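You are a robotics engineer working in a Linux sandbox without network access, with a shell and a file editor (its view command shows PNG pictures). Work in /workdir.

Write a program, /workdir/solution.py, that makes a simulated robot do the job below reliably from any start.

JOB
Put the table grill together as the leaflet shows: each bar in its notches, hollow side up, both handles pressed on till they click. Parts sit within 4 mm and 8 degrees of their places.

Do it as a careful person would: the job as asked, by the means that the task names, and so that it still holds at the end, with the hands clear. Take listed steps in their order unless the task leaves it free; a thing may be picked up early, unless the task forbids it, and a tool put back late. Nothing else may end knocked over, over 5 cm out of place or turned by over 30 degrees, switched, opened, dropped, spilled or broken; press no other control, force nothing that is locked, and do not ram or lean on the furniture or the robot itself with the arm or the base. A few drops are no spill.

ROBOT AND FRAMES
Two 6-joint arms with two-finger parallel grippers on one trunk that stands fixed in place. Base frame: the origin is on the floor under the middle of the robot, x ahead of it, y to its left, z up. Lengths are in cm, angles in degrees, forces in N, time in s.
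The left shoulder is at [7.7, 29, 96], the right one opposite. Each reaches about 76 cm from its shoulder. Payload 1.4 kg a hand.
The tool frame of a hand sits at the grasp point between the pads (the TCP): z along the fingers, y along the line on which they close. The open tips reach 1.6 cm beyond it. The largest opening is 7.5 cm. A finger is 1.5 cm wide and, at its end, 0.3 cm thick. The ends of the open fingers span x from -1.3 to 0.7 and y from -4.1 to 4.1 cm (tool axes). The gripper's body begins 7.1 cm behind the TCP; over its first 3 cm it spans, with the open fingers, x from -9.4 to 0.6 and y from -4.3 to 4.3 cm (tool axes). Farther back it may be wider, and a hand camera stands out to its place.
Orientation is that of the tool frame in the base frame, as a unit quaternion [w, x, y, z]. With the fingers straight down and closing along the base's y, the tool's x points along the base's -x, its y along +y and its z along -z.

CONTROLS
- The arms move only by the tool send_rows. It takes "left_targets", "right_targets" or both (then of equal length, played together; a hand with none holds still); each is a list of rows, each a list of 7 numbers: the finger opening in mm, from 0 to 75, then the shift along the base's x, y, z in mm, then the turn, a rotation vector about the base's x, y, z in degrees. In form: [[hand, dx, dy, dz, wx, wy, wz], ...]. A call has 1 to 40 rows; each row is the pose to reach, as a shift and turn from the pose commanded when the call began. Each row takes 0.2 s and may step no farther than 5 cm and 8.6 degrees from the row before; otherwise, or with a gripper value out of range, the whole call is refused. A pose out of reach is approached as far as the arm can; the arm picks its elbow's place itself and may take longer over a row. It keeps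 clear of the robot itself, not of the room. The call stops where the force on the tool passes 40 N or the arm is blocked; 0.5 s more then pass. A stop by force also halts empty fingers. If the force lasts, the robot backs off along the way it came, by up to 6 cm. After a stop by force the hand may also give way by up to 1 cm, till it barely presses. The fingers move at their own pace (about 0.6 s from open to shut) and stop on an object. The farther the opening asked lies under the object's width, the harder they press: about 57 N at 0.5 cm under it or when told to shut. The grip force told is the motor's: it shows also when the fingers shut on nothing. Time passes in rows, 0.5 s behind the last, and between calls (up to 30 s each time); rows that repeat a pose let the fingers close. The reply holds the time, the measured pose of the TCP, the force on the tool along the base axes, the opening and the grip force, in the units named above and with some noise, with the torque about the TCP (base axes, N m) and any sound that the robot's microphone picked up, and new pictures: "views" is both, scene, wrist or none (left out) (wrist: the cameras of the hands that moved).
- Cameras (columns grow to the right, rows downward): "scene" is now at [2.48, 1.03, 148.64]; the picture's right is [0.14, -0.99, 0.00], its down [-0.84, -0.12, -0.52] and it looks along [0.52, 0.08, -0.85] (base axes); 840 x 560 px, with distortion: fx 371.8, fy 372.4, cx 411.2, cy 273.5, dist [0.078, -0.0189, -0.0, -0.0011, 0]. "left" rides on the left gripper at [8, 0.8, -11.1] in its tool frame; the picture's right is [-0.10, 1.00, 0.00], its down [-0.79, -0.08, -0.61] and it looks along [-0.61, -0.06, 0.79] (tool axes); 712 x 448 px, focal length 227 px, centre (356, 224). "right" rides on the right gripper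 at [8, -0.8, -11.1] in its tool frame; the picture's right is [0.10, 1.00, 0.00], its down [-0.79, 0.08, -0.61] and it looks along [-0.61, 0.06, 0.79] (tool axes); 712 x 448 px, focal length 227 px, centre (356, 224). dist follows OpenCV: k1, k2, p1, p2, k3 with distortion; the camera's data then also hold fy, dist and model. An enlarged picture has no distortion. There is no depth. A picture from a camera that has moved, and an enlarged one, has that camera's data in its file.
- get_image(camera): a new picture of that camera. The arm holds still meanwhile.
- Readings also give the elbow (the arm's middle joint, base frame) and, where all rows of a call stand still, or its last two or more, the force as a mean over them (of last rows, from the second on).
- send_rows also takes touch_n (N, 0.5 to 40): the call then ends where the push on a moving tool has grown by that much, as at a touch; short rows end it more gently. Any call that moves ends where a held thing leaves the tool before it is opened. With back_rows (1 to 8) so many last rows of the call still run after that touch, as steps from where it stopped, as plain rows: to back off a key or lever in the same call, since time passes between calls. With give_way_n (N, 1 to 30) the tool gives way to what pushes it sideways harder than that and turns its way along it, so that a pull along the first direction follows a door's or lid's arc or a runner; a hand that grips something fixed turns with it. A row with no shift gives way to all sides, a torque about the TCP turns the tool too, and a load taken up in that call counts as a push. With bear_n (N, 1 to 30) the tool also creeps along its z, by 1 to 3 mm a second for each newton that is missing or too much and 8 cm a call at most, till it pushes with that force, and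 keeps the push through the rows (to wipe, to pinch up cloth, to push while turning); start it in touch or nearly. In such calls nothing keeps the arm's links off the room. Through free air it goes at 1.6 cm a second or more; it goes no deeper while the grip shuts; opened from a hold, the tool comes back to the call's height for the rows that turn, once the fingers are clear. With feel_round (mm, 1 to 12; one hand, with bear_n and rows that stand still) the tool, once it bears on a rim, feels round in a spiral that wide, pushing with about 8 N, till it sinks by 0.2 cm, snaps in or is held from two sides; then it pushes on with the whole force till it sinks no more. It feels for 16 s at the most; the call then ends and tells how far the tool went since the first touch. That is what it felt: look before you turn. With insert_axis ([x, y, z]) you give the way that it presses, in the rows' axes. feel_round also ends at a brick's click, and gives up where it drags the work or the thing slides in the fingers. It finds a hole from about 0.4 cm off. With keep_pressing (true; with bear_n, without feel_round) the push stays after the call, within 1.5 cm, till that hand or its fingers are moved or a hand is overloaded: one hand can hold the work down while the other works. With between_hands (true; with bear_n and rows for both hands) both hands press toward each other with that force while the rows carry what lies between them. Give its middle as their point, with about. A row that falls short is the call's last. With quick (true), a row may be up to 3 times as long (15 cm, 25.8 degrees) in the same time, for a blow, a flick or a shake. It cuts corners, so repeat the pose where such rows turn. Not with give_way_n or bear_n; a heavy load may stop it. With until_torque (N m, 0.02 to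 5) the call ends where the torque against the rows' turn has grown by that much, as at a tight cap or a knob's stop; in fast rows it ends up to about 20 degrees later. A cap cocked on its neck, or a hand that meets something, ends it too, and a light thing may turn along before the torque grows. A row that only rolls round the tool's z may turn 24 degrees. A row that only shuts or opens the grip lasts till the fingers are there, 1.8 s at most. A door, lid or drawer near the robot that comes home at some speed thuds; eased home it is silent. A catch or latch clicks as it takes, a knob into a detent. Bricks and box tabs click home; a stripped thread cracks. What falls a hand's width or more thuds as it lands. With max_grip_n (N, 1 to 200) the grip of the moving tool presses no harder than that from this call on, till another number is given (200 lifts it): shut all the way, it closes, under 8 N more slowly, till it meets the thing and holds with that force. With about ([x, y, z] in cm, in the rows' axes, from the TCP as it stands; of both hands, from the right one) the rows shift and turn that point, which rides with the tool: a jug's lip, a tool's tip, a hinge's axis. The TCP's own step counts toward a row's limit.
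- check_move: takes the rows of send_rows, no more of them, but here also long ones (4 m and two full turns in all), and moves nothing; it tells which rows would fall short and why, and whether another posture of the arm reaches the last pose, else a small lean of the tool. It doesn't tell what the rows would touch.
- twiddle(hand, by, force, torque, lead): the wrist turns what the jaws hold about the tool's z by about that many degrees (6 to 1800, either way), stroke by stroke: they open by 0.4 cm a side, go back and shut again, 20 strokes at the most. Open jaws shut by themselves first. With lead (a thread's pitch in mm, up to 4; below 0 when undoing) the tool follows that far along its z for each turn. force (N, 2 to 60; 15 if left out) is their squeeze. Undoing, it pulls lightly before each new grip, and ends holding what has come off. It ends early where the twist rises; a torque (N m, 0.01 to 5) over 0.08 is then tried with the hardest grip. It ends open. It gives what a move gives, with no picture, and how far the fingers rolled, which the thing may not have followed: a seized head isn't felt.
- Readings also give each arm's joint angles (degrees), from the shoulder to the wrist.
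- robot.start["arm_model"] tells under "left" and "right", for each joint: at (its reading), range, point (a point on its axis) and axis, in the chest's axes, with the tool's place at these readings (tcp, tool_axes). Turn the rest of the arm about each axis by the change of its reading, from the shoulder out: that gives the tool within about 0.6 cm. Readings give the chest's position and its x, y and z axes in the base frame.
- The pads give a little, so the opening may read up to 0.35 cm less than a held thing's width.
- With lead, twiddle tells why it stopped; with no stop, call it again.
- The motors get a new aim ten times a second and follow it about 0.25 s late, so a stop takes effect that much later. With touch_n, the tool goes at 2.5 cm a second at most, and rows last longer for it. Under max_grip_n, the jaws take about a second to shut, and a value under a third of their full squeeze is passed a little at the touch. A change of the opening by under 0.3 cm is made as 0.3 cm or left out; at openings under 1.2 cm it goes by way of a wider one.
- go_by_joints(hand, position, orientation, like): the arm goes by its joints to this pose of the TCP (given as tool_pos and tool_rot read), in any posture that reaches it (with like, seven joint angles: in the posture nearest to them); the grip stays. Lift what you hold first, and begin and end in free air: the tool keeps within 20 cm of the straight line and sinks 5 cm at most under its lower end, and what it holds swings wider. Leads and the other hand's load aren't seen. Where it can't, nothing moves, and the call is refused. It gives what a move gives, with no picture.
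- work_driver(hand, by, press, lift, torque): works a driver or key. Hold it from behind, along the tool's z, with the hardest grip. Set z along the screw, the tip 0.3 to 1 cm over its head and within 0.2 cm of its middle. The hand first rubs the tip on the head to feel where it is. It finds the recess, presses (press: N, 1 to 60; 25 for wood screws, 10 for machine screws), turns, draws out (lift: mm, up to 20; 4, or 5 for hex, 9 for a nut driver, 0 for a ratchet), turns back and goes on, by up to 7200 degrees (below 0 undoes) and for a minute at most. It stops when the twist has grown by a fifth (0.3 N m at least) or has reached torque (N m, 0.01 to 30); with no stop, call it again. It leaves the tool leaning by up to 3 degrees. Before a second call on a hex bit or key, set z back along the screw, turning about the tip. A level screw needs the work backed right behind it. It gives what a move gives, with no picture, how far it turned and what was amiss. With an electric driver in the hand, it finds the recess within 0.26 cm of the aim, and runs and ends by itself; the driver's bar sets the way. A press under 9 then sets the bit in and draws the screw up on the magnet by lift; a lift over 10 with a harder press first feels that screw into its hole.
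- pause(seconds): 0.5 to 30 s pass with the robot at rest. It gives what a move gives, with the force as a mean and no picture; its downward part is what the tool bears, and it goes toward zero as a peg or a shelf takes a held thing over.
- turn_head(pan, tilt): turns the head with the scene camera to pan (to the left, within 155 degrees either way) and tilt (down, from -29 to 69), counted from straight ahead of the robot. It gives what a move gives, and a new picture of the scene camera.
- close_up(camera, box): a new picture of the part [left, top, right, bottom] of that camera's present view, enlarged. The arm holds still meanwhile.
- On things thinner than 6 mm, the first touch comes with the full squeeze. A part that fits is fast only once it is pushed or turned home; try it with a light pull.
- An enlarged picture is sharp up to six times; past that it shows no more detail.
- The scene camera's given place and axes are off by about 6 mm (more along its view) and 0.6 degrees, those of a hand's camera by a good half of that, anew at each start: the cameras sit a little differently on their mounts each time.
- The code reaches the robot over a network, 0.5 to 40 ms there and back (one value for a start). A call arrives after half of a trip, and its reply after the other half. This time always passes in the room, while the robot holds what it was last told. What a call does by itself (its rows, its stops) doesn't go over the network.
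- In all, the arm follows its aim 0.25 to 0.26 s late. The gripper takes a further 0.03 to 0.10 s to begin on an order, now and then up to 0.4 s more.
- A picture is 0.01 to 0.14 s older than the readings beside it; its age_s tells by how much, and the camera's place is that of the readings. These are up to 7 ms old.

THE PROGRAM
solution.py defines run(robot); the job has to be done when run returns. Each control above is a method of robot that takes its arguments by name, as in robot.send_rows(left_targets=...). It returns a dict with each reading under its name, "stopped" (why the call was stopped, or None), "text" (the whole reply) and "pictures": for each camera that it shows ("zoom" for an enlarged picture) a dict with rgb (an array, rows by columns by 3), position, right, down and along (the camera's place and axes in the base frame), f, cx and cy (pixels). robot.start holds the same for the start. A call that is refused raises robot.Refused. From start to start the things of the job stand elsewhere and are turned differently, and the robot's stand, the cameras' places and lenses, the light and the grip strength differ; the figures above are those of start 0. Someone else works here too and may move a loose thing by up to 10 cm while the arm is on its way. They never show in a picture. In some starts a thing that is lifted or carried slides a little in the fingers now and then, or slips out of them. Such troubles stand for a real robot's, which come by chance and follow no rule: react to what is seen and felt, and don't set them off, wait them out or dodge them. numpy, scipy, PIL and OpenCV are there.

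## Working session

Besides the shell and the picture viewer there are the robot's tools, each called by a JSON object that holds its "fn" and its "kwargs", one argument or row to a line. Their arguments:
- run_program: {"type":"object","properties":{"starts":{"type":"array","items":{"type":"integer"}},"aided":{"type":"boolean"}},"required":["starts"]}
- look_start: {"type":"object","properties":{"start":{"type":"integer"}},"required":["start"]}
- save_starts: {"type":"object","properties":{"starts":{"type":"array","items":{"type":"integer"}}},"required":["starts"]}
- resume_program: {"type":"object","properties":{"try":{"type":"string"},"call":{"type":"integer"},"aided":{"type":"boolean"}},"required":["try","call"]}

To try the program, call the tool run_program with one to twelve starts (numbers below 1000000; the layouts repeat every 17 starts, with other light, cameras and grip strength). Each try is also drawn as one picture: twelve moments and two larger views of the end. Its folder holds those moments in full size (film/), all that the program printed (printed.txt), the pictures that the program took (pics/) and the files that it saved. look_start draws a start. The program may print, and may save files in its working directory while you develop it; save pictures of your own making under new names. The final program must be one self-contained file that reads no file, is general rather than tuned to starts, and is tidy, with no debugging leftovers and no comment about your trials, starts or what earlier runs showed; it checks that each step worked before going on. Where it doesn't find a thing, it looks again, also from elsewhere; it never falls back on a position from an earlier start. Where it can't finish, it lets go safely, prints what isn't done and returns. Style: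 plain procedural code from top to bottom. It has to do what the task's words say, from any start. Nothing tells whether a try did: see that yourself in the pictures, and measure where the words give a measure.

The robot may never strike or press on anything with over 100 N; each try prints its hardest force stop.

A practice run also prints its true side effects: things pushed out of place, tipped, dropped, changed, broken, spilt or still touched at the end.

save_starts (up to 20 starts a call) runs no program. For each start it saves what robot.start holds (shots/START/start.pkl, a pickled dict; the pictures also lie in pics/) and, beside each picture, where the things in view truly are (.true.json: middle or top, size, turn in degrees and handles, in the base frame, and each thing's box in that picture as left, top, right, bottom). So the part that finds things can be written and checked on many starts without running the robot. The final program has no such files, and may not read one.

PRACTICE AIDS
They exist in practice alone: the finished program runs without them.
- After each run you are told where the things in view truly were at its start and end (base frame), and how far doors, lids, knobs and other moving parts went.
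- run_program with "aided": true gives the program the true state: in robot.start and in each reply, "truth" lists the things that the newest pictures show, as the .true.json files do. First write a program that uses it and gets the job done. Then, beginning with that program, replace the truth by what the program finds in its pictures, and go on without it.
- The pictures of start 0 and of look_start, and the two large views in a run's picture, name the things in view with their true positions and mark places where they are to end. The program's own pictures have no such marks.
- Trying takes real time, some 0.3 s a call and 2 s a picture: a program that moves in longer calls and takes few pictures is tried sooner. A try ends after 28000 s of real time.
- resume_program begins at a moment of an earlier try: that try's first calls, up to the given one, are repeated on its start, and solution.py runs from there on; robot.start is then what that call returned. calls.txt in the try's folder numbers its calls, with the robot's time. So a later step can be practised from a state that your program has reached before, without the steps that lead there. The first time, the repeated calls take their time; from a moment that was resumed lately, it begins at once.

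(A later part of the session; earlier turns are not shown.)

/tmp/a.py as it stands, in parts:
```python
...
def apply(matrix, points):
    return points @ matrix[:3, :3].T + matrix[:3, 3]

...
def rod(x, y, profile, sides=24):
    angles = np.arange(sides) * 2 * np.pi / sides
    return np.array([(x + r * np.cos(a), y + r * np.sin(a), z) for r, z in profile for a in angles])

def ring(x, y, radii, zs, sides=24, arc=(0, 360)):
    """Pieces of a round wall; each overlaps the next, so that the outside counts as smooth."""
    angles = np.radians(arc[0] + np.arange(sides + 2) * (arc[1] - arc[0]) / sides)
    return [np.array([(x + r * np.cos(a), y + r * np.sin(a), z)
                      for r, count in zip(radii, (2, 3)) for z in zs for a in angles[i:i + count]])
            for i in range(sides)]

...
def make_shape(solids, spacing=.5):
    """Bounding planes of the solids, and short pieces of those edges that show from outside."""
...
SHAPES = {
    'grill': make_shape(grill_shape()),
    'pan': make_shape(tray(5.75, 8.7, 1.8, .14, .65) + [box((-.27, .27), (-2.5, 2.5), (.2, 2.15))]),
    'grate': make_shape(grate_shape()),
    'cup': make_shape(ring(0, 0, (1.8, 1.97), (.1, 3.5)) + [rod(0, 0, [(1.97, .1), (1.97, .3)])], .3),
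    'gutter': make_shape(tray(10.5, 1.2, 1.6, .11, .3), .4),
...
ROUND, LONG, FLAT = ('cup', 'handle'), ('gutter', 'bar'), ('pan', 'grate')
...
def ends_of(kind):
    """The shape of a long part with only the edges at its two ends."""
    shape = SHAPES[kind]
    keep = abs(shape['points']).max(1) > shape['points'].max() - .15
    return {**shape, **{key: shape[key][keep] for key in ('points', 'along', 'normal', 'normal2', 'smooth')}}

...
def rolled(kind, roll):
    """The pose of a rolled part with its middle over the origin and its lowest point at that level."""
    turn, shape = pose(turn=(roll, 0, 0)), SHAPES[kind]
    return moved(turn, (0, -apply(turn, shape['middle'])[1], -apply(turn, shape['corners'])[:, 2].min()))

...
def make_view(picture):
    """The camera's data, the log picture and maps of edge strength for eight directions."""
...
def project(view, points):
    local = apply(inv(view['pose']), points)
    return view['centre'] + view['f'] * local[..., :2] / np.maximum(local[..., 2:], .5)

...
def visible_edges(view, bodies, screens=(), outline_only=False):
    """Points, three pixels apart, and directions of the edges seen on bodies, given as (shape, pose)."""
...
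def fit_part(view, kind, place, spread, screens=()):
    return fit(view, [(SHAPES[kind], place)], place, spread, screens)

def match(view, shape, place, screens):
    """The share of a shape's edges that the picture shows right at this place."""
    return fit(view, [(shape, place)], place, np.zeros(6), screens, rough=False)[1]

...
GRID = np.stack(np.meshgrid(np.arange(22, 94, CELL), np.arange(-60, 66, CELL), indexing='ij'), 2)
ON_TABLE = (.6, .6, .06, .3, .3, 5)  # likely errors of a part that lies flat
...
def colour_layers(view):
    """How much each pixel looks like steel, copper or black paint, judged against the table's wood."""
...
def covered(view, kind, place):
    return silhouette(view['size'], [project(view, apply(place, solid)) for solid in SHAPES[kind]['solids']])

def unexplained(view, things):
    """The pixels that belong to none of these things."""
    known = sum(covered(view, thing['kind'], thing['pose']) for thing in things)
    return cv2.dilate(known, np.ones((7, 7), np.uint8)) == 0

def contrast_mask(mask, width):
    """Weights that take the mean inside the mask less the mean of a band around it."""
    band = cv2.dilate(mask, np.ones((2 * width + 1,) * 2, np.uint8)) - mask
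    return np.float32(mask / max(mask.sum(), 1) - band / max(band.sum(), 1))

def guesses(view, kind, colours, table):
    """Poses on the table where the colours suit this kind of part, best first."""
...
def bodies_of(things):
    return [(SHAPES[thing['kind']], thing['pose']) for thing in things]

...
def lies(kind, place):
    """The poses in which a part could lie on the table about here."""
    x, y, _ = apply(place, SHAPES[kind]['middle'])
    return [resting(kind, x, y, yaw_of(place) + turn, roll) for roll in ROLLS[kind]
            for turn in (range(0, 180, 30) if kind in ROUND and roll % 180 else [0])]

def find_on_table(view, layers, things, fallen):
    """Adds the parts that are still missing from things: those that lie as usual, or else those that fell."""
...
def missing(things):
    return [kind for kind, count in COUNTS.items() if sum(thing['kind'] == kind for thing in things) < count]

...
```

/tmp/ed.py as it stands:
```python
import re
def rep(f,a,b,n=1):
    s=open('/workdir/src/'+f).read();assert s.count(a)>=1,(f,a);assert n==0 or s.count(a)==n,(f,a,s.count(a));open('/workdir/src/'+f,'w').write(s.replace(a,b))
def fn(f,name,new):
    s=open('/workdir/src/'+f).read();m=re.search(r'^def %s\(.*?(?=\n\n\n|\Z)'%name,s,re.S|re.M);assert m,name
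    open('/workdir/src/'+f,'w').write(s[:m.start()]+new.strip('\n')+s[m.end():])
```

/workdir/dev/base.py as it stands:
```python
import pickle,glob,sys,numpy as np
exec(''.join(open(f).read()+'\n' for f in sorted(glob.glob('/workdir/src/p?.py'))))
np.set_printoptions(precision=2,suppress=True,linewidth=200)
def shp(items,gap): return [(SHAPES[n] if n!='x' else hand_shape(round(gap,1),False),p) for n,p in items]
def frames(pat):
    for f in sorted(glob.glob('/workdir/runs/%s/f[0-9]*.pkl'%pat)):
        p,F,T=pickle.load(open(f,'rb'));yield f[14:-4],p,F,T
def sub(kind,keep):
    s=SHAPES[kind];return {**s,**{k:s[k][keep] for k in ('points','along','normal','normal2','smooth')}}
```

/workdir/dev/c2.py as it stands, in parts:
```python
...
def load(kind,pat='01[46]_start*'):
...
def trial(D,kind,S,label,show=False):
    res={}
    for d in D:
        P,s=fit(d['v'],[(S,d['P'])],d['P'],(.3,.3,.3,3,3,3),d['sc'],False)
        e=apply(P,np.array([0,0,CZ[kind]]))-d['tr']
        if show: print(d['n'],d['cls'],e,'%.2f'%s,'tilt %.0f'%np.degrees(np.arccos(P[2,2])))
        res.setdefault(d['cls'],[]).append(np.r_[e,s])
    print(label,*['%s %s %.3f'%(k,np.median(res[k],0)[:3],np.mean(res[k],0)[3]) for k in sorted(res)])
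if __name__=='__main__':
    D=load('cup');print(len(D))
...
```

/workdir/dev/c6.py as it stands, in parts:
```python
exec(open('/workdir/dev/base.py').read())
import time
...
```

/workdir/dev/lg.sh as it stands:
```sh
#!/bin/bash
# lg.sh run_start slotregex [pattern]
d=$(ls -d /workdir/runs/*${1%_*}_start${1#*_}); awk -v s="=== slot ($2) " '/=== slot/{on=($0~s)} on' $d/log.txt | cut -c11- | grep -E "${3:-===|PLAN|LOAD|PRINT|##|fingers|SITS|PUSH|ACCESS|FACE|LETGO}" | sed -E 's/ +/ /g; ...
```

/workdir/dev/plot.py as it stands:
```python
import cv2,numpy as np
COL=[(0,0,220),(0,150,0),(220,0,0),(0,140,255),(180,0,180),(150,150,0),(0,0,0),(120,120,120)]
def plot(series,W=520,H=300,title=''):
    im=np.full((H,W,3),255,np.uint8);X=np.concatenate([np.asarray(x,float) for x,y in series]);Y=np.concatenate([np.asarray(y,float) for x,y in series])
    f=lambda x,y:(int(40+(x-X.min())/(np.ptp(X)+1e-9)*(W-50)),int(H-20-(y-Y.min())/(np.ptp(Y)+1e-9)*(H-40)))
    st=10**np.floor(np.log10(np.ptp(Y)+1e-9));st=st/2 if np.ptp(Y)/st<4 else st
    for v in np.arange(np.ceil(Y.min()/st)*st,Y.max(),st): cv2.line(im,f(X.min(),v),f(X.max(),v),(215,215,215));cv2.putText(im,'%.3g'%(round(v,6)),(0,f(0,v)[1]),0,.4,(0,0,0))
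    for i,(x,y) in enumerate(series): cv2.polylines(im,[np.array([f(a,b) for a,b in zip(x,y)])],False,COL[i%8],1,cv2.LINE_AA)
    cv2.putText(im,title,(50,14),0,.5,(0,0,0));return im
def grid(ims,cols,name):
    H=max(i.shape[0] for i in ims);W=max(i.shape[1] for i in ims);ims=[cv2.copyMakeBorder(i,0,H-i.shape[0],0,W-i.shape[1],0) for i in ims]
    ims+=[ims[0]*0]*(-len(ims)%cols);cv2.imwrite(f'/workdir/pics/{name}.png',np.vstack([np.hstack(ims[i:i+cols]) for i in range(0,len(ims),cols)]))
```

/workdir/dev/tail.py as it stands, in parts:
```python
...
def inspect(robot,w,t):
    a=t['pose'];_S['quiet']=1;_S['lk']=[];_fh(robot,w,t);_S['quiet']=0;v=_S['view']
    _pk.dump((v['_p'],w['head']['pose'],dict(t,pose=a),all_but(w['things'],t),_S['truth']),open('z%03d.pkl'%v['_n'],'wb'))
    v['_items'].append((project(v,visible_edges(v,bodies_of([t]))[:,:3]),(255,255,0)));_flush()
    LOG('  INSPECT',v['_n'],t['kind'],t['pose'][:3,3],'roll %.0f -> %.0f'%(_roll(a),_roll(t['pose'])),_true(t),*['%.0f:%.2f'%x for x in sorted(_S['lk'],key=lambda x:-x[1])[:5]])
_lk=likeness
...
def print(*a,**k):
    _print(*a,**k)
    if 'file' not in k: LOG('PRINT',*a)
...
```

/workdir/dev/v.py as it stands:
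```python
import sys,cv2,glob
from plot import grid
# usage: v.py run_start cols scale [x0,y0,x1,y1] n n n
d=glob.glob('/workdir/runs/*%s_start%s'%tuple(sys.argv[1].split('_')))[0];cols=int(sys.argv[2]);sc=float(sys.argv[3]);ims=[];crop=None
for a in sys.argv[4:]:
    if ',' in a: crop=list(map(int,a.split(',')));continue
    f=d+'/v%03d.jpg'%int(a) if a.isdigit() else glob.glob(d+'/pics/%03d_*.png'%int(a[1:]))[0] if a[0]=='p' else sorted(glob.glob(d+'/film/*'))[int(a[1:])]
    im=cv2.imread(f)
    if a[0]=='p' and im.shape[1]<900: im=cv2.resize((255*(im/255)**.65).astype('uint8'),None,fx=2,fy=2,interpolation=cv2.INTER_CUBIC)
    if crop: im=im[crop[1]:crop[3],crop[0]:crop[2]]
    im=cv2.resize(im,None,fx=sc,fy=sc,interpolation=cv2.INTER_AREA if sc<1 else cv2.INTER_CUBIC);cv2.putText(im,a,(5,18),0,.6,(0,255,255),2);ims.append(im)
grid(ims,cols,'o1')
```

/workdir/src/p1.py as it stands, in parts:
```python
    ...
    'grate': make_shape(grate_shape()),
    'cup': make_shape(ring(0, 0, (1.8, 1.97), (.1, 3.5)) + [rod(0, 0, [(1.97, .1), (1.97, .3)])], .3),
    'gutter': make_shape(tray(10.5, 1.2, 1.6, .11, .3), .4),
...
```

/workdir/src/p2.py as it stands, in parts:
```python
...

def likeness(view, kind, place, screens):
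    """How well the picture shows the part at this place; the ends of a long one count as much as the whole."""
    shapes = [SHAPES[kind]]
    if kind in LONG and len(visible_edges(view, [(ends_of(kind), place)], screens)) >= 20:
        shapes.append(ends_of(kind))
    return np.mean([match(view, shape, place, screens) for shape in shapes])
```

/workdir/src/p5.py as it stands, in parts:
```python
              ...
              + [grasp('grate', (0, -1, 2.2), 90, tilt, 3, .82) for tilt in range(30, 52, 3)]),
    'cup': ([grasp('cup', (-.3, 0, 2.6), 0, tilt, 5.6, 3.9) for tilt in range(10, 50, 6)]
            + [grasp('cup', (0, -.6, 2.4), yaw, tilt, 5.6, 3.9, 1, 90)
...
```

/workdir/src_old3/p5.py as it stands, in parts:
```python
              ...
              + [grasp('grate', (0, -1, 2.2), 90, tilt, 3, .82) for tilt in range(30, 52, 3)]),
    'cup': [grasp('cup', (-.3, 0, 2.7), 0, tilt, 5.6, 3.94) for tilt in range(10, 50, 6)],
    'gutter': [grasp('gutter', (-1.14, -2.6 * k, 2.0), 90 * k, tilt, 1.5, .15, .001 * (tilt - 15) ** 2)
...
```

```bash
cd /workdir/dev; cat > c7.py <<'E'
exec(open('/workdir/dev/base.py').read())
from plot import grid
def cases(pat):
    seen=set()
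    for f in sorted(glob.glob('/workdir/runs/%s/z*.pkl'%pat)):
        p,cam,t,others,T=pickle.load(open(f,'rb'));m=apply(t['pose'],SHAPES[t['kind']]['middle'])
        u=min([u for u in T if u['name'].split()[-1]==t['kind']],key=lambda u:norm(u['centre']-m),default=None)
        key=(f[:-9],t['kind'],u and tuple(u['centre']))
        if key in seen or not u: continue
        seen.add(key);v=make_view(p);v['pose']=cam
        yield f[14:-4],v,p,t,others,u,norm(u['centre']-m)
if __name__=='__main__':
  ims=[]
  for n,v,p,t,others,u,d in cases('017*'):
    k=t['kind'];sc=bodies_of(others);R={}
    for s in lies(k,t['pose']):
        P,score=fit_part(v,k,s,ON_TABLE,sc);r=int(round(np.degrees(np.arctan2(s[2,1],s[2,2]))))
        N=len(visible_edges(v,[(SHAPES[k],P)],sc));e=(match(v,ends_of(k),P,sc),len(visible_edges(v,[(ends_of(k),P)],sc))) if k in LONG else (0,0)
        if r not in R or score>R[r][0]: R[r]=(score,N,*e)
    if k!='bar' or u['tilt']>5 or len(ims)<3:
        print(n,k,u['tilt'],'%.1f'%d,' | '.join('%d: %.2f %d'%(r,*x[:2])+(' e%.2f %d'%x[2:] if x[3] else '') for r,x in R.items()))
        c=project(v,np.array(u['centre'])).astype(int);h=int(v['f']/norm(u['centre']-v['pose'][:3,3])*(SHAPES[k]['radius']+1))
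        im=cv2.resize(cv2.getRectSubPix(p['rgb'][:,:,::-1].copy(),(2*h,2*h),tuple(map(float,c))),(300,300));cv2.putText(im,n[4:]+' %d'%u['tilt'],(5,18),0,.6,(0,255,255),2);ims.append(im)
  grid(ims,6,'o1')
E
python c7.py
```

```text
017_start1/z006 bar 0 0.9 0: 0.70 996 e0.66 69 | 90: 0.68 923 e0.30 73 | -90: 0.50 707 e0.29 73 | 180: 0.40 716 e0.29 67
017_start1/z007 bar 0 0.8 0: 0.74 1025 e0.67 70 | 90: 0.46 719 e0.22 72 | -90: 0.61 951 e0.29 76 | 180: 0.45 715 e0.25 66
017_start1/z008 bar 0 0.7 0: 0.76 1060 e0.61 73 | 90: 0.48 1092 e0.24 79 | -90: 0.52 607 e0.36 76 | 180: 0.52 749 e0.41 70
017_start1/z043 bar 90 0.9 0: 0.27 1032 e0.36 67 | 90: 0.77 945 e0.72 76 | -90: 0.45 592 e0.35 75 | 180: 0.50 717 e0.22 72
017_start1/z080 gutter 0 0.9 0: 0.70 862 e0.77 93 | 90: 0.47 541 e0.60 60 | -90: 0.61 825 e0.46 59 | 180: 0.68 529 e0.79 52
017_start1/z116 gutter 0 0.8 0: 0.70 878 e0.77 96 | 90: 0.45 548 e0.63 59 | -90: 0.64 845 e0.56 71 | 180: 0.67 554 e0.75 63
017_start1/z128 cup 0 0.9 0: 0.72 387 | 90: 0.46 224 | -90: 0.48 262 | 180: 0.66 247
017_start1/z154 cup 90 1.2 0: 0.28 425 | 90: 0.62 286 | -90: 0.67 357 | 180: 0.27 287
017_start1/z185 cup 0 83.2 0: 0.25 462 | 90: 0.35 385 | -90: 0.27 332 | 180: 0.23 320
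017_start12/z036 bar 90 1.5 0: 0.63 1269 e0.28 73 | 90: 0.81 938 e0.73 74 | -90: 0.65 684 e0.57 73 | 180: 0.58 719 e0.27 68
017_start12/z068 bar 90 1.3 0: 0.49 1133 e0.33 59 | 90: 0.60 776 e0.39 64 | -90: 0.79 1307 e0.72 66 | 180: 0.50 765 e0.26 60
017_start12/z105 gutter 0 1.4 0: 0.78 842 e0.78 108 | 90: 0.61 660 e0.62 62 | -90: 0.63 801 e0.62 76 | 180: 0.76 542 e0.75 79
017_start12/z139 gutter 0 1.5 0: 0.72 865 e0.69 106 | 90: 0.55 539 e0.53 69 | -90: 0.52 836 e0.33 85 | 180: 0.66 561 e0.68 83
017_start12/z151 cup 0 1.6 0: 0.71 432 | 90: 0.40 281 | -90: 0.41 362 | 180: 0.67 285
017_start12/z181 cup 90 1.7 0: 0.44 477 | 90: 0.64 318 | -90: 0.67 454 | 180: 0.55 318
017_start15/z066 gutter 0 0.2 0: 0.72 836 e0.77 89 | 90: 0.65 526 e0.49 55 | -90: 0.62 801 e0.45 57 | 180: 0.70 531 e0.78 61
017_start15/z103 gutter 0 0.2 0: 0.70 876 e0.67 111 | 90: 0.45 542 e0.71 65 | -90: 0.50 848 e0.53 82 | 180: 0.67 552 e0.73 80
017_start15/z107 cup 0 0.4 0: 0.69 429 | 90: 0.36 271 | -90: 0.36 392 | 180: 0.63 284
017_start15/z139 cup 90 0.2 0: 0.26 479 | 90: 0.60 320 | -90: 0.68 455 | 180: 0.24 327
017_start8/z046 bar 180 1.3 0: 0.38 1034 e0.57 44 | 90: 0.58 691 e0.60 51 | -90: 0.33 937 e0.31 55 | 180: 0.77 698 e0.79 43
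017_start8/z087 bar 90 0.6 0: 0.39 1070 e0.39 70 | 90: 0.45 603 e0.52 71 | -90: 0.78 965 e0.77 76 | 180: 0.51 741 e0.30 64
017_start8/z114 gutter 0 1.2 0: 0.73 854 e0.79 84 | 90: 0.59 520 e0.51 40 | -90: 0.58 841 e0.47 63 | 180: 0.70 536 e0.79 62
017_start8/z144 gutter 0 1.3 0: 0.79 836 e0.72 111 | 90: 0.61 648 e0.40 75 | -90: 0.67 788 e0.42 81 | 180: 0.73 534 e0.72 73
017_start8/z156 cup 0 1.3 0: 0.69 434 | 90: 0.40 282 | -90: 0.40 407 | 180: 0.60 288
017_start8/z181 cup 91 1.3 0: 0.34 408 | 90: 0.68 253 | -90: 0.61 294 | 180: 0.32 266
017_start8/z208 cup 180 1.3 0: 0.54 409 | 90: 0.38 338 | -90: 0.34 293 | 180: 0.55 265
017_start8/z216 handle 88 1.2 88: 0.70 314 | -88: 0.53 275 | 0: 0.22 281
017_start8/z217 handle 88 1.3 88: 0.68 346 | -88: 0.50 301 | 0: 0.29 311
```

View /workdir/pics/o1.png

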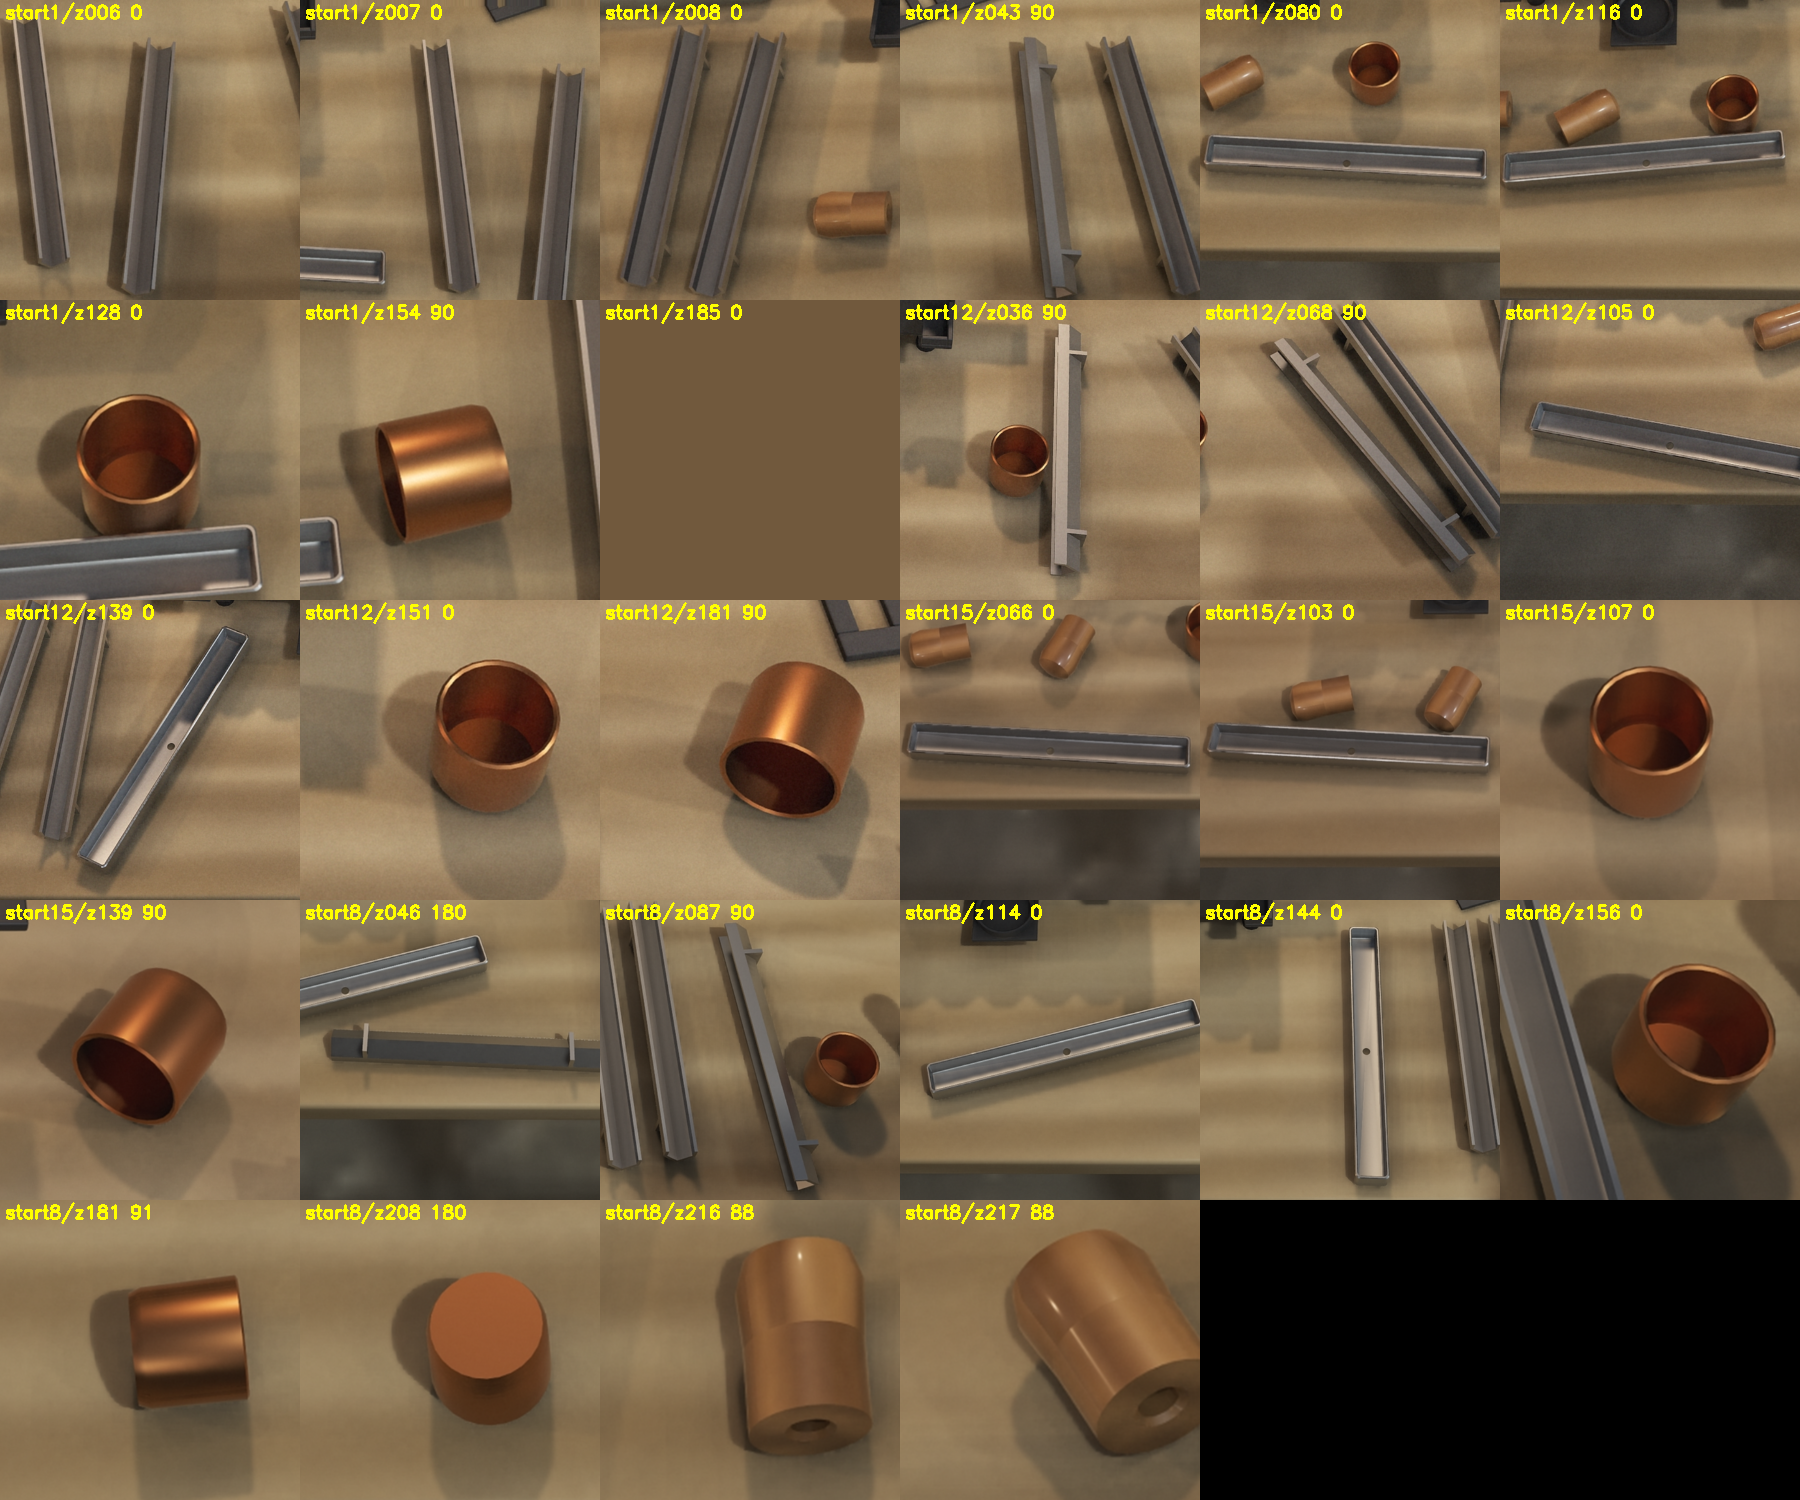

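```bash
cd /workdir/dev; cat > c8.py <<'E'
__name__='x';exec(open('/workdir/dev/c2.py').read());exec(open('/workdir/dev/c7.py').read())
D=load('cup');C=[c for c in cases('017*') if c[3]['kind']=='cup' and c[6]<3]
def cup(rb=1.8,c=.3,ro=1.97,ri=1.8,z0=0):
    return make_shape(ring(0,0,(ri,ro),(c,3.5))+[rod(0,0,[(rb,z0),(ro,c),(ro,c+.02)])],.3)
for kw in (dict(rb=1.8,c=.2),dict(rb=1.8,c=.3),dict(rb=1.8,c=.45),dict(rb=1.85,c=.3),dict(rb=1.75,c=.3),dict(rb=1.8,c=.6)):
    S=SHAPES['cup']=cup(**kw);rolled.cache_clear();trial(D,'cup',S,kw);out=[]
    for n,v,p,t,others,u,d in C:
        R={};sc=bodies_of(others)
        for s in lies('cup',t['pose']):
            P,score=fit_part(v,'cup',s,ON_TABLE,sc);r=int(round(np.degrees(np.arctan2(s[2,1],s[2,2]))))
            R[r]=max(R.get(r,(-999,0)),((score-.5)*len(visible_edges(v,[(S,P)],sc)),score))
        b=sorted(R,key=lambda r:-R[r][0]);out.append('%d>%d:%.0f/%.0f(%.2f)'%(u['tilt'],b[0],R[b[0]][0],R[b[1]][0],R[b[0]][1]))
    print('   ',*out)
E
python c8.py
```

```text
{'rb': 1.8, 'c': 0.2} held [-0.16  0.02  0.04] 0.796 lift [-0.01  0.02 -0.  ] 0.797 seat [-0.13  0.02  0.03] 0.791 table [-0.01  0.01 -0.15] 0.799
    0>0:74/45(0.67) 90>-90:50/30(0.62) 0>0:79/60(0.67) 90>-90:108/40(0.71) 0>0:58/33(0.62) 90>-90:92/10(0.68) 0>0:69/43(0.64) 91>90:57/57(0.63) 180>180:35/-16(0.59)
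{'rb': 1.8, 'c': 0.3} held [-0.15  0.02  0.04] 0.759 lift [-0.01  0.01 -0.  ] 0.751 seat [-0.14  0.02  0.03] 0.794 table [-0.01  0.03 -0.14] 0.785
    0>0:80/38(0.68) 90>-90:42/28(0.60) 0>0:92/49(0.68) 90>-90:99/23(0.69) 0>0:74/21(0.65) 90>-90:89/-1(0.67) 0>0:86/45(0.67) 91>90:53/2(0.63) 180>180:60/-33(0.65)
{'rb': 1.8, 'c': 0.45} held [-0.14  0.02  0.04] 0.818 lift [-0.01  0.   -0.  ] 0.817 seat [-0.1   0.02  0.04] 0.796 table [ 0.01  0.02 -0.14] 0.808
    0>0:93/44(0.71) 90>-90:72/52(0.69) 0>0:99/53(0.70) 90>-90:120/31(0.77) 0>0:84/40(0.68) 90>-90:116/31(0.76) 0>0:89/46(0.68) 91>90:70/44(0.69) 180>180:85/-34(0.78)
{'rb': 1.85, 'c': 0.3} held [-0.06  0.02  0.  ] 0.817 lift [ 0.01  0.03 -0.02] 0.816 seat [-0.09  0.03  0.02] 0.794 table [ 0.05 -0.03 -0.16] 0.808
    0>0:88/25(0.70) 90>-90:62/50(0.66) 0>0:92/42(0.69) 90>-90:109/39(0.74) 0>0:80/29(0.66) 90>-90:100/40(0.72) 0>0:83/40(0.67) 91>90:70/51(0.69) 180>180:62/-29(0.70)
{'rb': 1.75, 'c': 0.3} held [-0.23  0.01  0.06] 0.766 lift [-0.02  0.    0.03] 0.757 seat [-0.16  0.02  0.03] 0.789 table [-0.02 -0.01 -0.11] 0.787
    0>0:78/34(0.68) 90>-90:52/30(0.62) 0>0:88/58(0.68) 90>-90:85/17(0.67) 0>0:74/27(0.66) 90>-90:70/-6(0.64) 0>0:80/26(0.67) 91>90:58/1(0.64) 180>180:7/-36(0.52)
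{'rb': 1.8, 'c': 0.6} held [-0.15  0.02  0.03] 0.819 lift [-0.01  0.02  0.  ] 0.816 seat [-0.13  0.02  0.03] 0.791 table [-0.01  0.02 -0.14] 0.810
    0>0:96/45(0.71) 90>-90:71/50(0.69) 0>0:93/58(0.69) 90>-90:119/30(0.76) 0>0:76/41(0.66) 90>-90:115/33(0.75) 0>0:86/43(0.68) 91>90:72/44(0.69) 180>180:85/-47(0.79)
```

```bash
cd /workdir; cat > /tmp/e4.py <<'E'
exec(open('/workdir/dev/ed.py').read())
rep('p1.py',"ring(0, 0, (1.8, 1.97), (.1, 3.5)) + [rod(0, 0, [(1.97, .1), (1.97, .3)])]","ring(0, 0, (1.8, 1.97), (.5, 3.5)) + [rod(0, 0, [(1.83, 0), (1.97, .5), (1.97, .52)])]")
rep('p5.py',"(-.3, 0, 2.6), 0, tilt, 5.6","(-.3, 0, 2.7), 0, tilt, 5.6")
fn('p2.py','likeness','''
def evidence(view, kind, place, screens):
    """How much of the picture's detail speaks for the part at this place; a long one's ends count for half."""
    shapes = [SHAPES[kind]]
    if kind in LONG and len(visible_edges(view, [(ends_of(kind), place)], screens)) >= 20:
        shapes.append(ends_of(kind))
    share = np.mean([match(view, shape, place, screens) for shape in shapes])
    return (share - .5) * len(visible_edges(view, [(shapes[0], place)], screens))
''')
rep('p6.py',"likeness(","evidence(")
E
python /tmp/e4.py; sed -i 's/likeness/evidence/g; s/%.0f:%.2f/%.0f:%.0f/' dev/tail.py; ls runs/017_start12/ | grep -E '^(s|v)1[0-4]' | tr '\n' ' '; cd dev; python v.py 017_12 1 1 450,250,1350,800 103; python - <<'E'
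import pickle
p,cam,things,T=pickle.load(open('/workdir/runs/017_start12/s103.pkl','rb'));print(p['rgb'].shape,[(t['centre'],t['tilt']) for t in T if t['name']=='grill bar'])
E
```

```text
s104.pkl s138.pkl s142.pkl s146.pkl v104.jpg v105.jpg v108.jpg v111.jpg v114.jpg v124.jpg v138.jpg v139.jpg v142.jpg v143.jpg v146.jpg v147.jpg [ WARN:0@0.007] global loadsave.cpp:275 findDecoder imread_('/workdir/runs/017_start12/v103.jpg'): can't open/read file: check file path/integrity
Traceback (most recent call last):
  File "/workdir/dev/v.py", line 10, in <module>
    if crop: im=im[crop[1]:crop[3],crop[0]:crop[2]]
                ~~^^^^^^^^^^^^^^^^^^^^^^^^^^^^^^^^^
TypeError: 'NoneType' object is not subscriptable
Traceback (most recent call last):
  File "<stdin>", line 2, in <module>
FileNotFoundError: [Errno 2] No such file or directory: '/workdir/runs/017_start12/s103.pkl'
```

View /workdir/pics/o1.png

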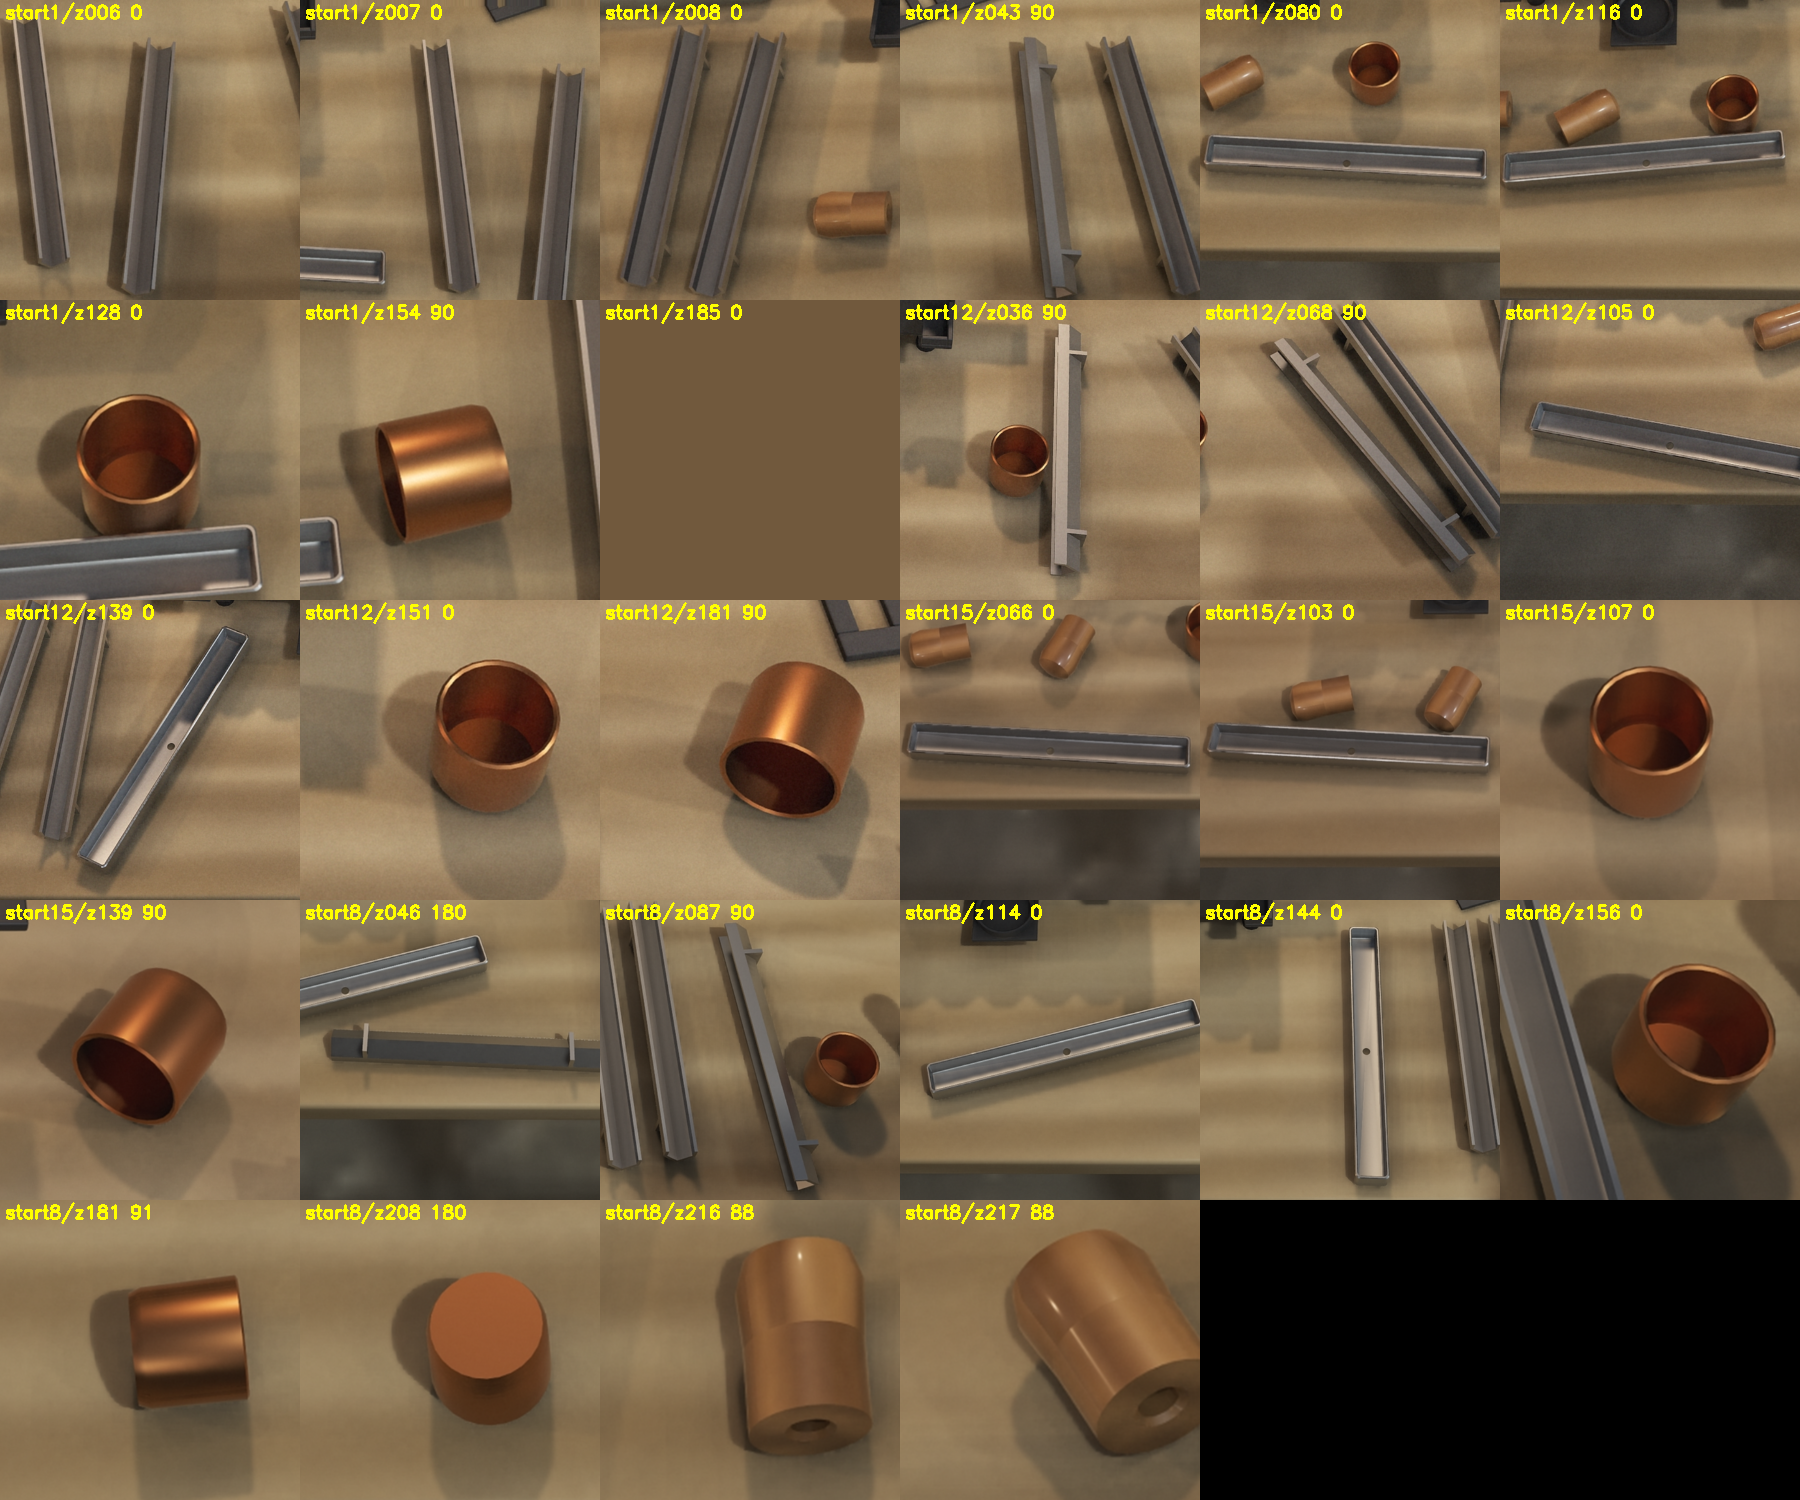

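```bash
cd /workdir/dev; python v.py 017_12 1 .7 104; python - <<'E'
import pickle
p,cam,things,T=pickle.load(open('/workdir/runs/017_start12/s104.pkl','rb'));print(p['rgb'].shape,[(t['centre'],t['tilt']) for t in T if t['name']=='grill bar'])
E
```

```text
(565, 1530, 3) [([41.5, 24.5, 75.0], 0), ([42.5, 30.0, 75.0], 0), ([40.4, 35.9, 75.0], 0), ([48.5, -35.7, 75.0], 0), ([33.8, -15.9, 75.0], 90), ([43.2, -27.3, 75.0], 0)]
```

View /workdir/pics/o1.png

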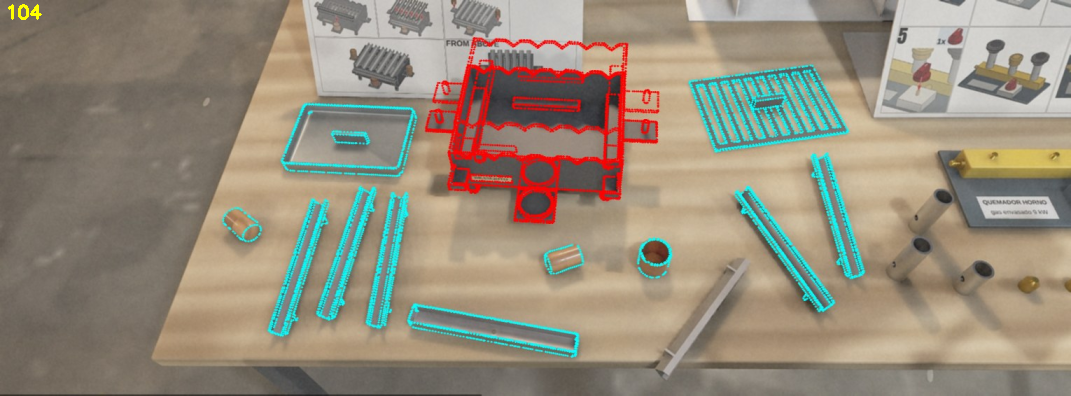

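```bash
cd /workdir/dev; cat > c9.py <<'E'
exec(open('/workdir/dev/base.py').read())
for f in ('017_start12/s104','017_start8/s040','017_start8/s081','017_start1/s037','017_start12/s030','017_start12/s062'):
    p,cam,things,T=pickle.load(open('/workdir/runs/%s.pkl'%f,'rb'));v=make_view(p);v['pose']=cam;L=colour_layers(v)
    find_on_table(v,L,things,False);unk=unexplained(v,things);col=L['bar']*unk;sc=bodies_of(things)
    print(f,missing(things),[(t['centre'],t['tilt']) for t in T if t['name']=='grill bar' and t['tilt']>5])
    for g in guesses(v,'bar',col,L['table']):
        F=[fit_part(v,'bar',s,ON_TABLE,sc) for s in lies('bar',g)];P,s=max(F,key=lambda x:x[1])
        print('  ',g[:2,3],np.array([x[1] for x in F]),'col %.2f'%(contrast_mask(covered(v,'bar',P),6)*col).sum(),'ev %.0f'%evidence(v,'bar',P,sc))
tb=L['table'];print([GRID[np.argmax(tb[:,j]),j] for j in (120,240,360)])
E
python c9.py; ./lg.sh 017_12 99 '.' | awk '/call 71/{on=1} /call 104/{on=0} on' | grep -E 'travel|glide|LOAD|PUSH|LETGO|fingers|##' | tail -14 | cut -c1-130; ls ../runs/017_start12/film | head -20; head -c 600 ../runs/017_start12/calls.txt
```

```text
017_start12/s104 ['bar'] [([33.8, -15.9, 75.0], 90)]
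   [ 33.75 -18.5 ] [0.63 0.52 0.78 0.53] col 0.27 ev 130
   [ 66.75 -56.75] [0.51 0.52 0.56 0.38] col 0.24 ev -17
   [79.25 40.75] [0.36 0.54 0.42 0.39] col 0.08 ev 11
   [71.25 30.  ] [0.62 0.65 0.62 0.58] col 0.03 ev 3
   [78.25  6.5 ] [0.45 0.33 0.46 0.74] col -0.08 ev 9
   [86.5 -2. ] [0.38 0.54 0.49 0.35] col 0.47 ev 9
   [ 52.5  -55.75] [0.34 0.32 0.34 0.32] col 0.19 ev -98
   [ 51. -60.] [0.31 0.36 0.49 0.4 ] col 0.25 ev -103
   [ 75.5  -48.25] [0.3  0.32 0.35 0.29] col -0.12 ev -67
   [ 47.25 -59.  ] [0.47 0.45 0.48 0.39] col 0.18 ev -120
017_start8/s040 ['bar'] [([31.9, -3.6, 75.0], 180)]
   [31.75 -4.75] [0.46 0.61 0.51 0.81] col 0.67 ev 118
   [73.  33.5] [0.51 0.58 0.58 0.52] col -0.05 ev 12
   [ 66.5 -51.5] [0.46 0.51 0.48 0.41] col -0.06 ev -51
   [ 47. -59.] [0.6  0.53 0.6  0.53] col 0.32 ev 7
   [83.   48.75] [0.35 0.41 0.39 0.38] col 0.09 ev -30
   [76.5 13.5] [0.28 0.33 0.51 0.31] col -0.19 ev -5
   [ 52.5 -50.5] [0.34 0.36 0.35 0.36] col 0.32 ev -93
   [ 52.5 -59. ] [0.58 0.55 0.48 0.55] col -0.26 ev -18
   [ 87.75 -25.75] [0.28 0.33 0.3  0.42] col 0.26 ev -4
   [48.25 56.  ] [0.25 0.2  0.36 0.18] col -0.15 ev -50
017_start8/s081 [] [([39.7, -26.7, 75.0], 90)]
   [73.  33.5] [0.51 0.58 0.57 0.51] col -0.05 ev 14
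   [ 47. -59.] [0.59 0.53 0.59 0.52] col 0.29 ev -35
   [ 66.5  -51.75] [0.45 0.52 0.55 0.42] col 0.24 ev -20
   [83.   48.75] [0.41 0.42 0.4  0.35] col 0.12 ev -37
   [76.5 13.5] [0.28 0.29 0.46 0.33] col -0.30 ev -8
   [ 52.5 -50.5] [0.33 0.35 0.35 0.36] col 0.32 ev -104
   [ 52.5 -59. ] [0.57 0.55 0.47 0.56] col -0.18 ev 8
   [ 87.75 -25.75] [0.28 0.32 0.29 0.42] col 0.25 ev -6
   [48.25 55.75] [0.26 0.15 0.37 0.17] col -0.15 ev -51
   [80.    4.75] [0.34 0.39 0.41 0.46] col 0.31 ev -10
017_start1/s037 ['bar'] [([43.4, -24.3, 75.0], 90)]
   [ 42.75 -23.75] [0.42 0.77 0.57 0.62] col 0.83 ev 117
   [69.75 35.25] [0.52 0.5  0.46 0.48] col -0.07 ev 5
   [ 87.25 -24.25] [0.28 0.33 0.25 0.39] col 0.26 ev -10
   [ 46.  -57.5] [0.6  0.49 0.56 0.47] col 0.34 ev 5
   [ 65.5 -50. ] [0.4  0.47 0.45 0.36] col -0.06 ev -69
   [70.   45.75] [0.4  0.54 0.47 0.48] col -0.07 ev -40
   [ 51.5 -49. ] [0.33 0.33 0.33 0.32] col -0.21 ev -84
   [ 87.25 -34.75] [0.4  0.36 0.37 0.42] col 0.24 ev -67
   [ 51.5 -57.5] [0.52 0.55 0.45 0.55] col -0.33 ev 3
   [ 74.25 -41.5 ] [0.33 0.34 0.36 0.28] col -0.08 ev -65
017_start12/s030 [] [([42.9, -14.2, 75.0], 90)]
   [71.25 30.  ] [0.61 0.65 0.6  0.57] col 0.03 ev 10
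   [ 66.75 -56.75] [0.5  0.51 0.56 0.37] col 0.23 ev -14
   [79.25 40.75] [0.39 0.55 0.42 0.36] col 0.08 ev 5
   [78.25  6.5 ] [0.36 0.32 0.58 0.74] col -0.08 ev 8
   [86.5 -2. ] [0.38 0.52 0.48 0.4 ] col 0.48 ev 1
   [ 52.5  -55.75] [0.33 0.32 0.34 0.33] col 0.20 ev -124
   [ 51. -60.] [0.31 0.37 0.47 0.42] col 0.18 ev -98
   [ 75.5  -48.25] [0.35 0.36 0.38 0.33] col -0.12 ev -68
   [ 47.25 -59.  ] [0.48 0.46 0.49 0.42] col 0.21 ev -95
   [ 68.75 -56.75] [0.5  0.32 0.55 0.41] col 0.23 ev -32
017_start12/s062 ['bar'] [([41.0, -23.7, 75.0], 90)]
   [ 41.   -24.25] [0.58 0.7  0.81 0.67] col 0.56 ev 159
   [71.25 30.  ] [0.62 0.64 0.6  0.59] col 0.01 ev 6
   [ 66.75 -56.75] [0.45 0.52 0.56 0.39] col 0.24 ev -26
   [79.25 40.75] [0.36 0.55 0.44 0.38] col 0.07 ev 5
   [78.25  6.5 ] [0.48 0.32 0.62 0.72] col -0.09 ev 7
   [86.5 -2. ] [0.38 0.53 0.5  0.4 ] col 0.47 ev 6
   [ 52.5  -55.75] [0.35 0.28 0.35 0.34] col 0.19 ev -88
   [ 51. -60.] [0.3  0.37 0.5  0.42] col 0.19 ev -69
   [ 75.5  -48.25] [0.32 0.34 0.34 0.27] col -0.10 ev -69
   [ 47.25 -59.  ] [0.5  0.48 0.5  0.44] col 0.32 ev -84
[array([ 28., -30.]), array([28.25,  0.  ]), array([28.5, 30. ])]
 glide [0.42 0.02 -0.07] left [-0.03 -0.04 0.01] want [0. 0. 0. -1.01 0.21 0.23] short [0. 0. 0. 0.1 0.11 -0.07]
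 fingers 0 2.04 59.2
 glide [-0.01 -0. 2.49] left [-0.26 -0.04 -0.17] want [0. -4.79 0. 3.81 0. 0. ] short [0. 0.22 0.08 0.32 0. 0. ]
 LOAD 89 est [-15.82 -29.51 3.76] est-true [-0.18 -0.12 0.06] yaw 34/18 tilt 91/90 slid 0.1 1
 travel (30.2 -15.2 78.4 y-29 t0 l62) [-0.3 -0.08 -3.5 0.44 -0.3 0.12] q [4. 23. 166. -57. 42. 57.]
 glide [-0.57 -0.07 -5.45] left [-1.36 0.08 -5.59] want [0. 25.16 -2.26 -22.95 0.15 -0.19] short [0. 24.66 -1.39 -22.15 -0.63 -0.1
 glide [-1.62 0.06 -5.2 ] left [-1.26 0.09 -5.54] want [0. 27.08 0. -28.44 -0.65 0.79] short [0. 26.68 -1.76 -24.43 -0.66 -0.31]
 glide [-0.95 0.12 -6. ] left [-2. -0.2 -5.98] want [0. 24.56 -3.33 -18.36 -0.64 -1.22] short [0. 23.68 -0.46 -20.56 0.38 -0.52]
 glide [-4.23 -0.24 -6.29] left [-1.65 -0.18 -5.53] want [0. 13.23 0. 0. 0. 0. ] short [-0.01 21.45 0.62 -19.51 0.33 0.01]
 PUSH 1 [35.95 -18.29 80.17] [0.99 0.06 4.81] 
 LETGO bar [36.94 -18.23 84.98]
 fingers 3.4 3.4 0.0
 glide [-1.59 -2. 1.52] left [-1.3 -0.36 -5.53] want [-5.53 -6.66 0. 11.07 -3.5 -6.42] short [-0.37 3.53 9.77 -10.49 1.82 -1.03]
 travel (20.9 -60.5 101.1 y-62 t11 l-1) [-1.59 0.59 -5.49 -0.59 1.94 -2.55] q [-64. 16. 64. 84. 88. -1.]
00_0s.png
01_31s.png
02_49s.png
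03_71s.png
04_96s.png
05_116s.png
06_139s.png
07_176s.png
08_218s.png
09_257s.png
10_290s.png
11_340s.png
1 1.8 s go_by_joints
2 2.9 s go_by_joints
3 4.1 s turn_head
4 4.2 s close_up
5 4.2 s close_up
6 7.8 s close_up
7 8.3 s close_up
8 8.8 s close_up
9 9.4 s close_up
10 9.9 s close_up
11 10.4 s close_up
12 25.1 s send_rows
13 26.6 s send_rows
14 26.7 s get_image
15 30.8 s send_rows
16 30.8 s get_image
17 33.3 s send_rows
18 33.3 s get_image
19 35.0 s send_rows
20 36.7 s send_rows
21 37.9 s send_rows
22 39.8 s send_rows
23 39.9 s get_image
24 42.8 s send_rows
25 47.4 s send_rows
26 48.7 s send_rows
27 49.4 s go_by_joints
28 50.5 s turn_head
29 50.5 s close_up
30 50.5 s close_up
31 55.7 s close_up
3
```

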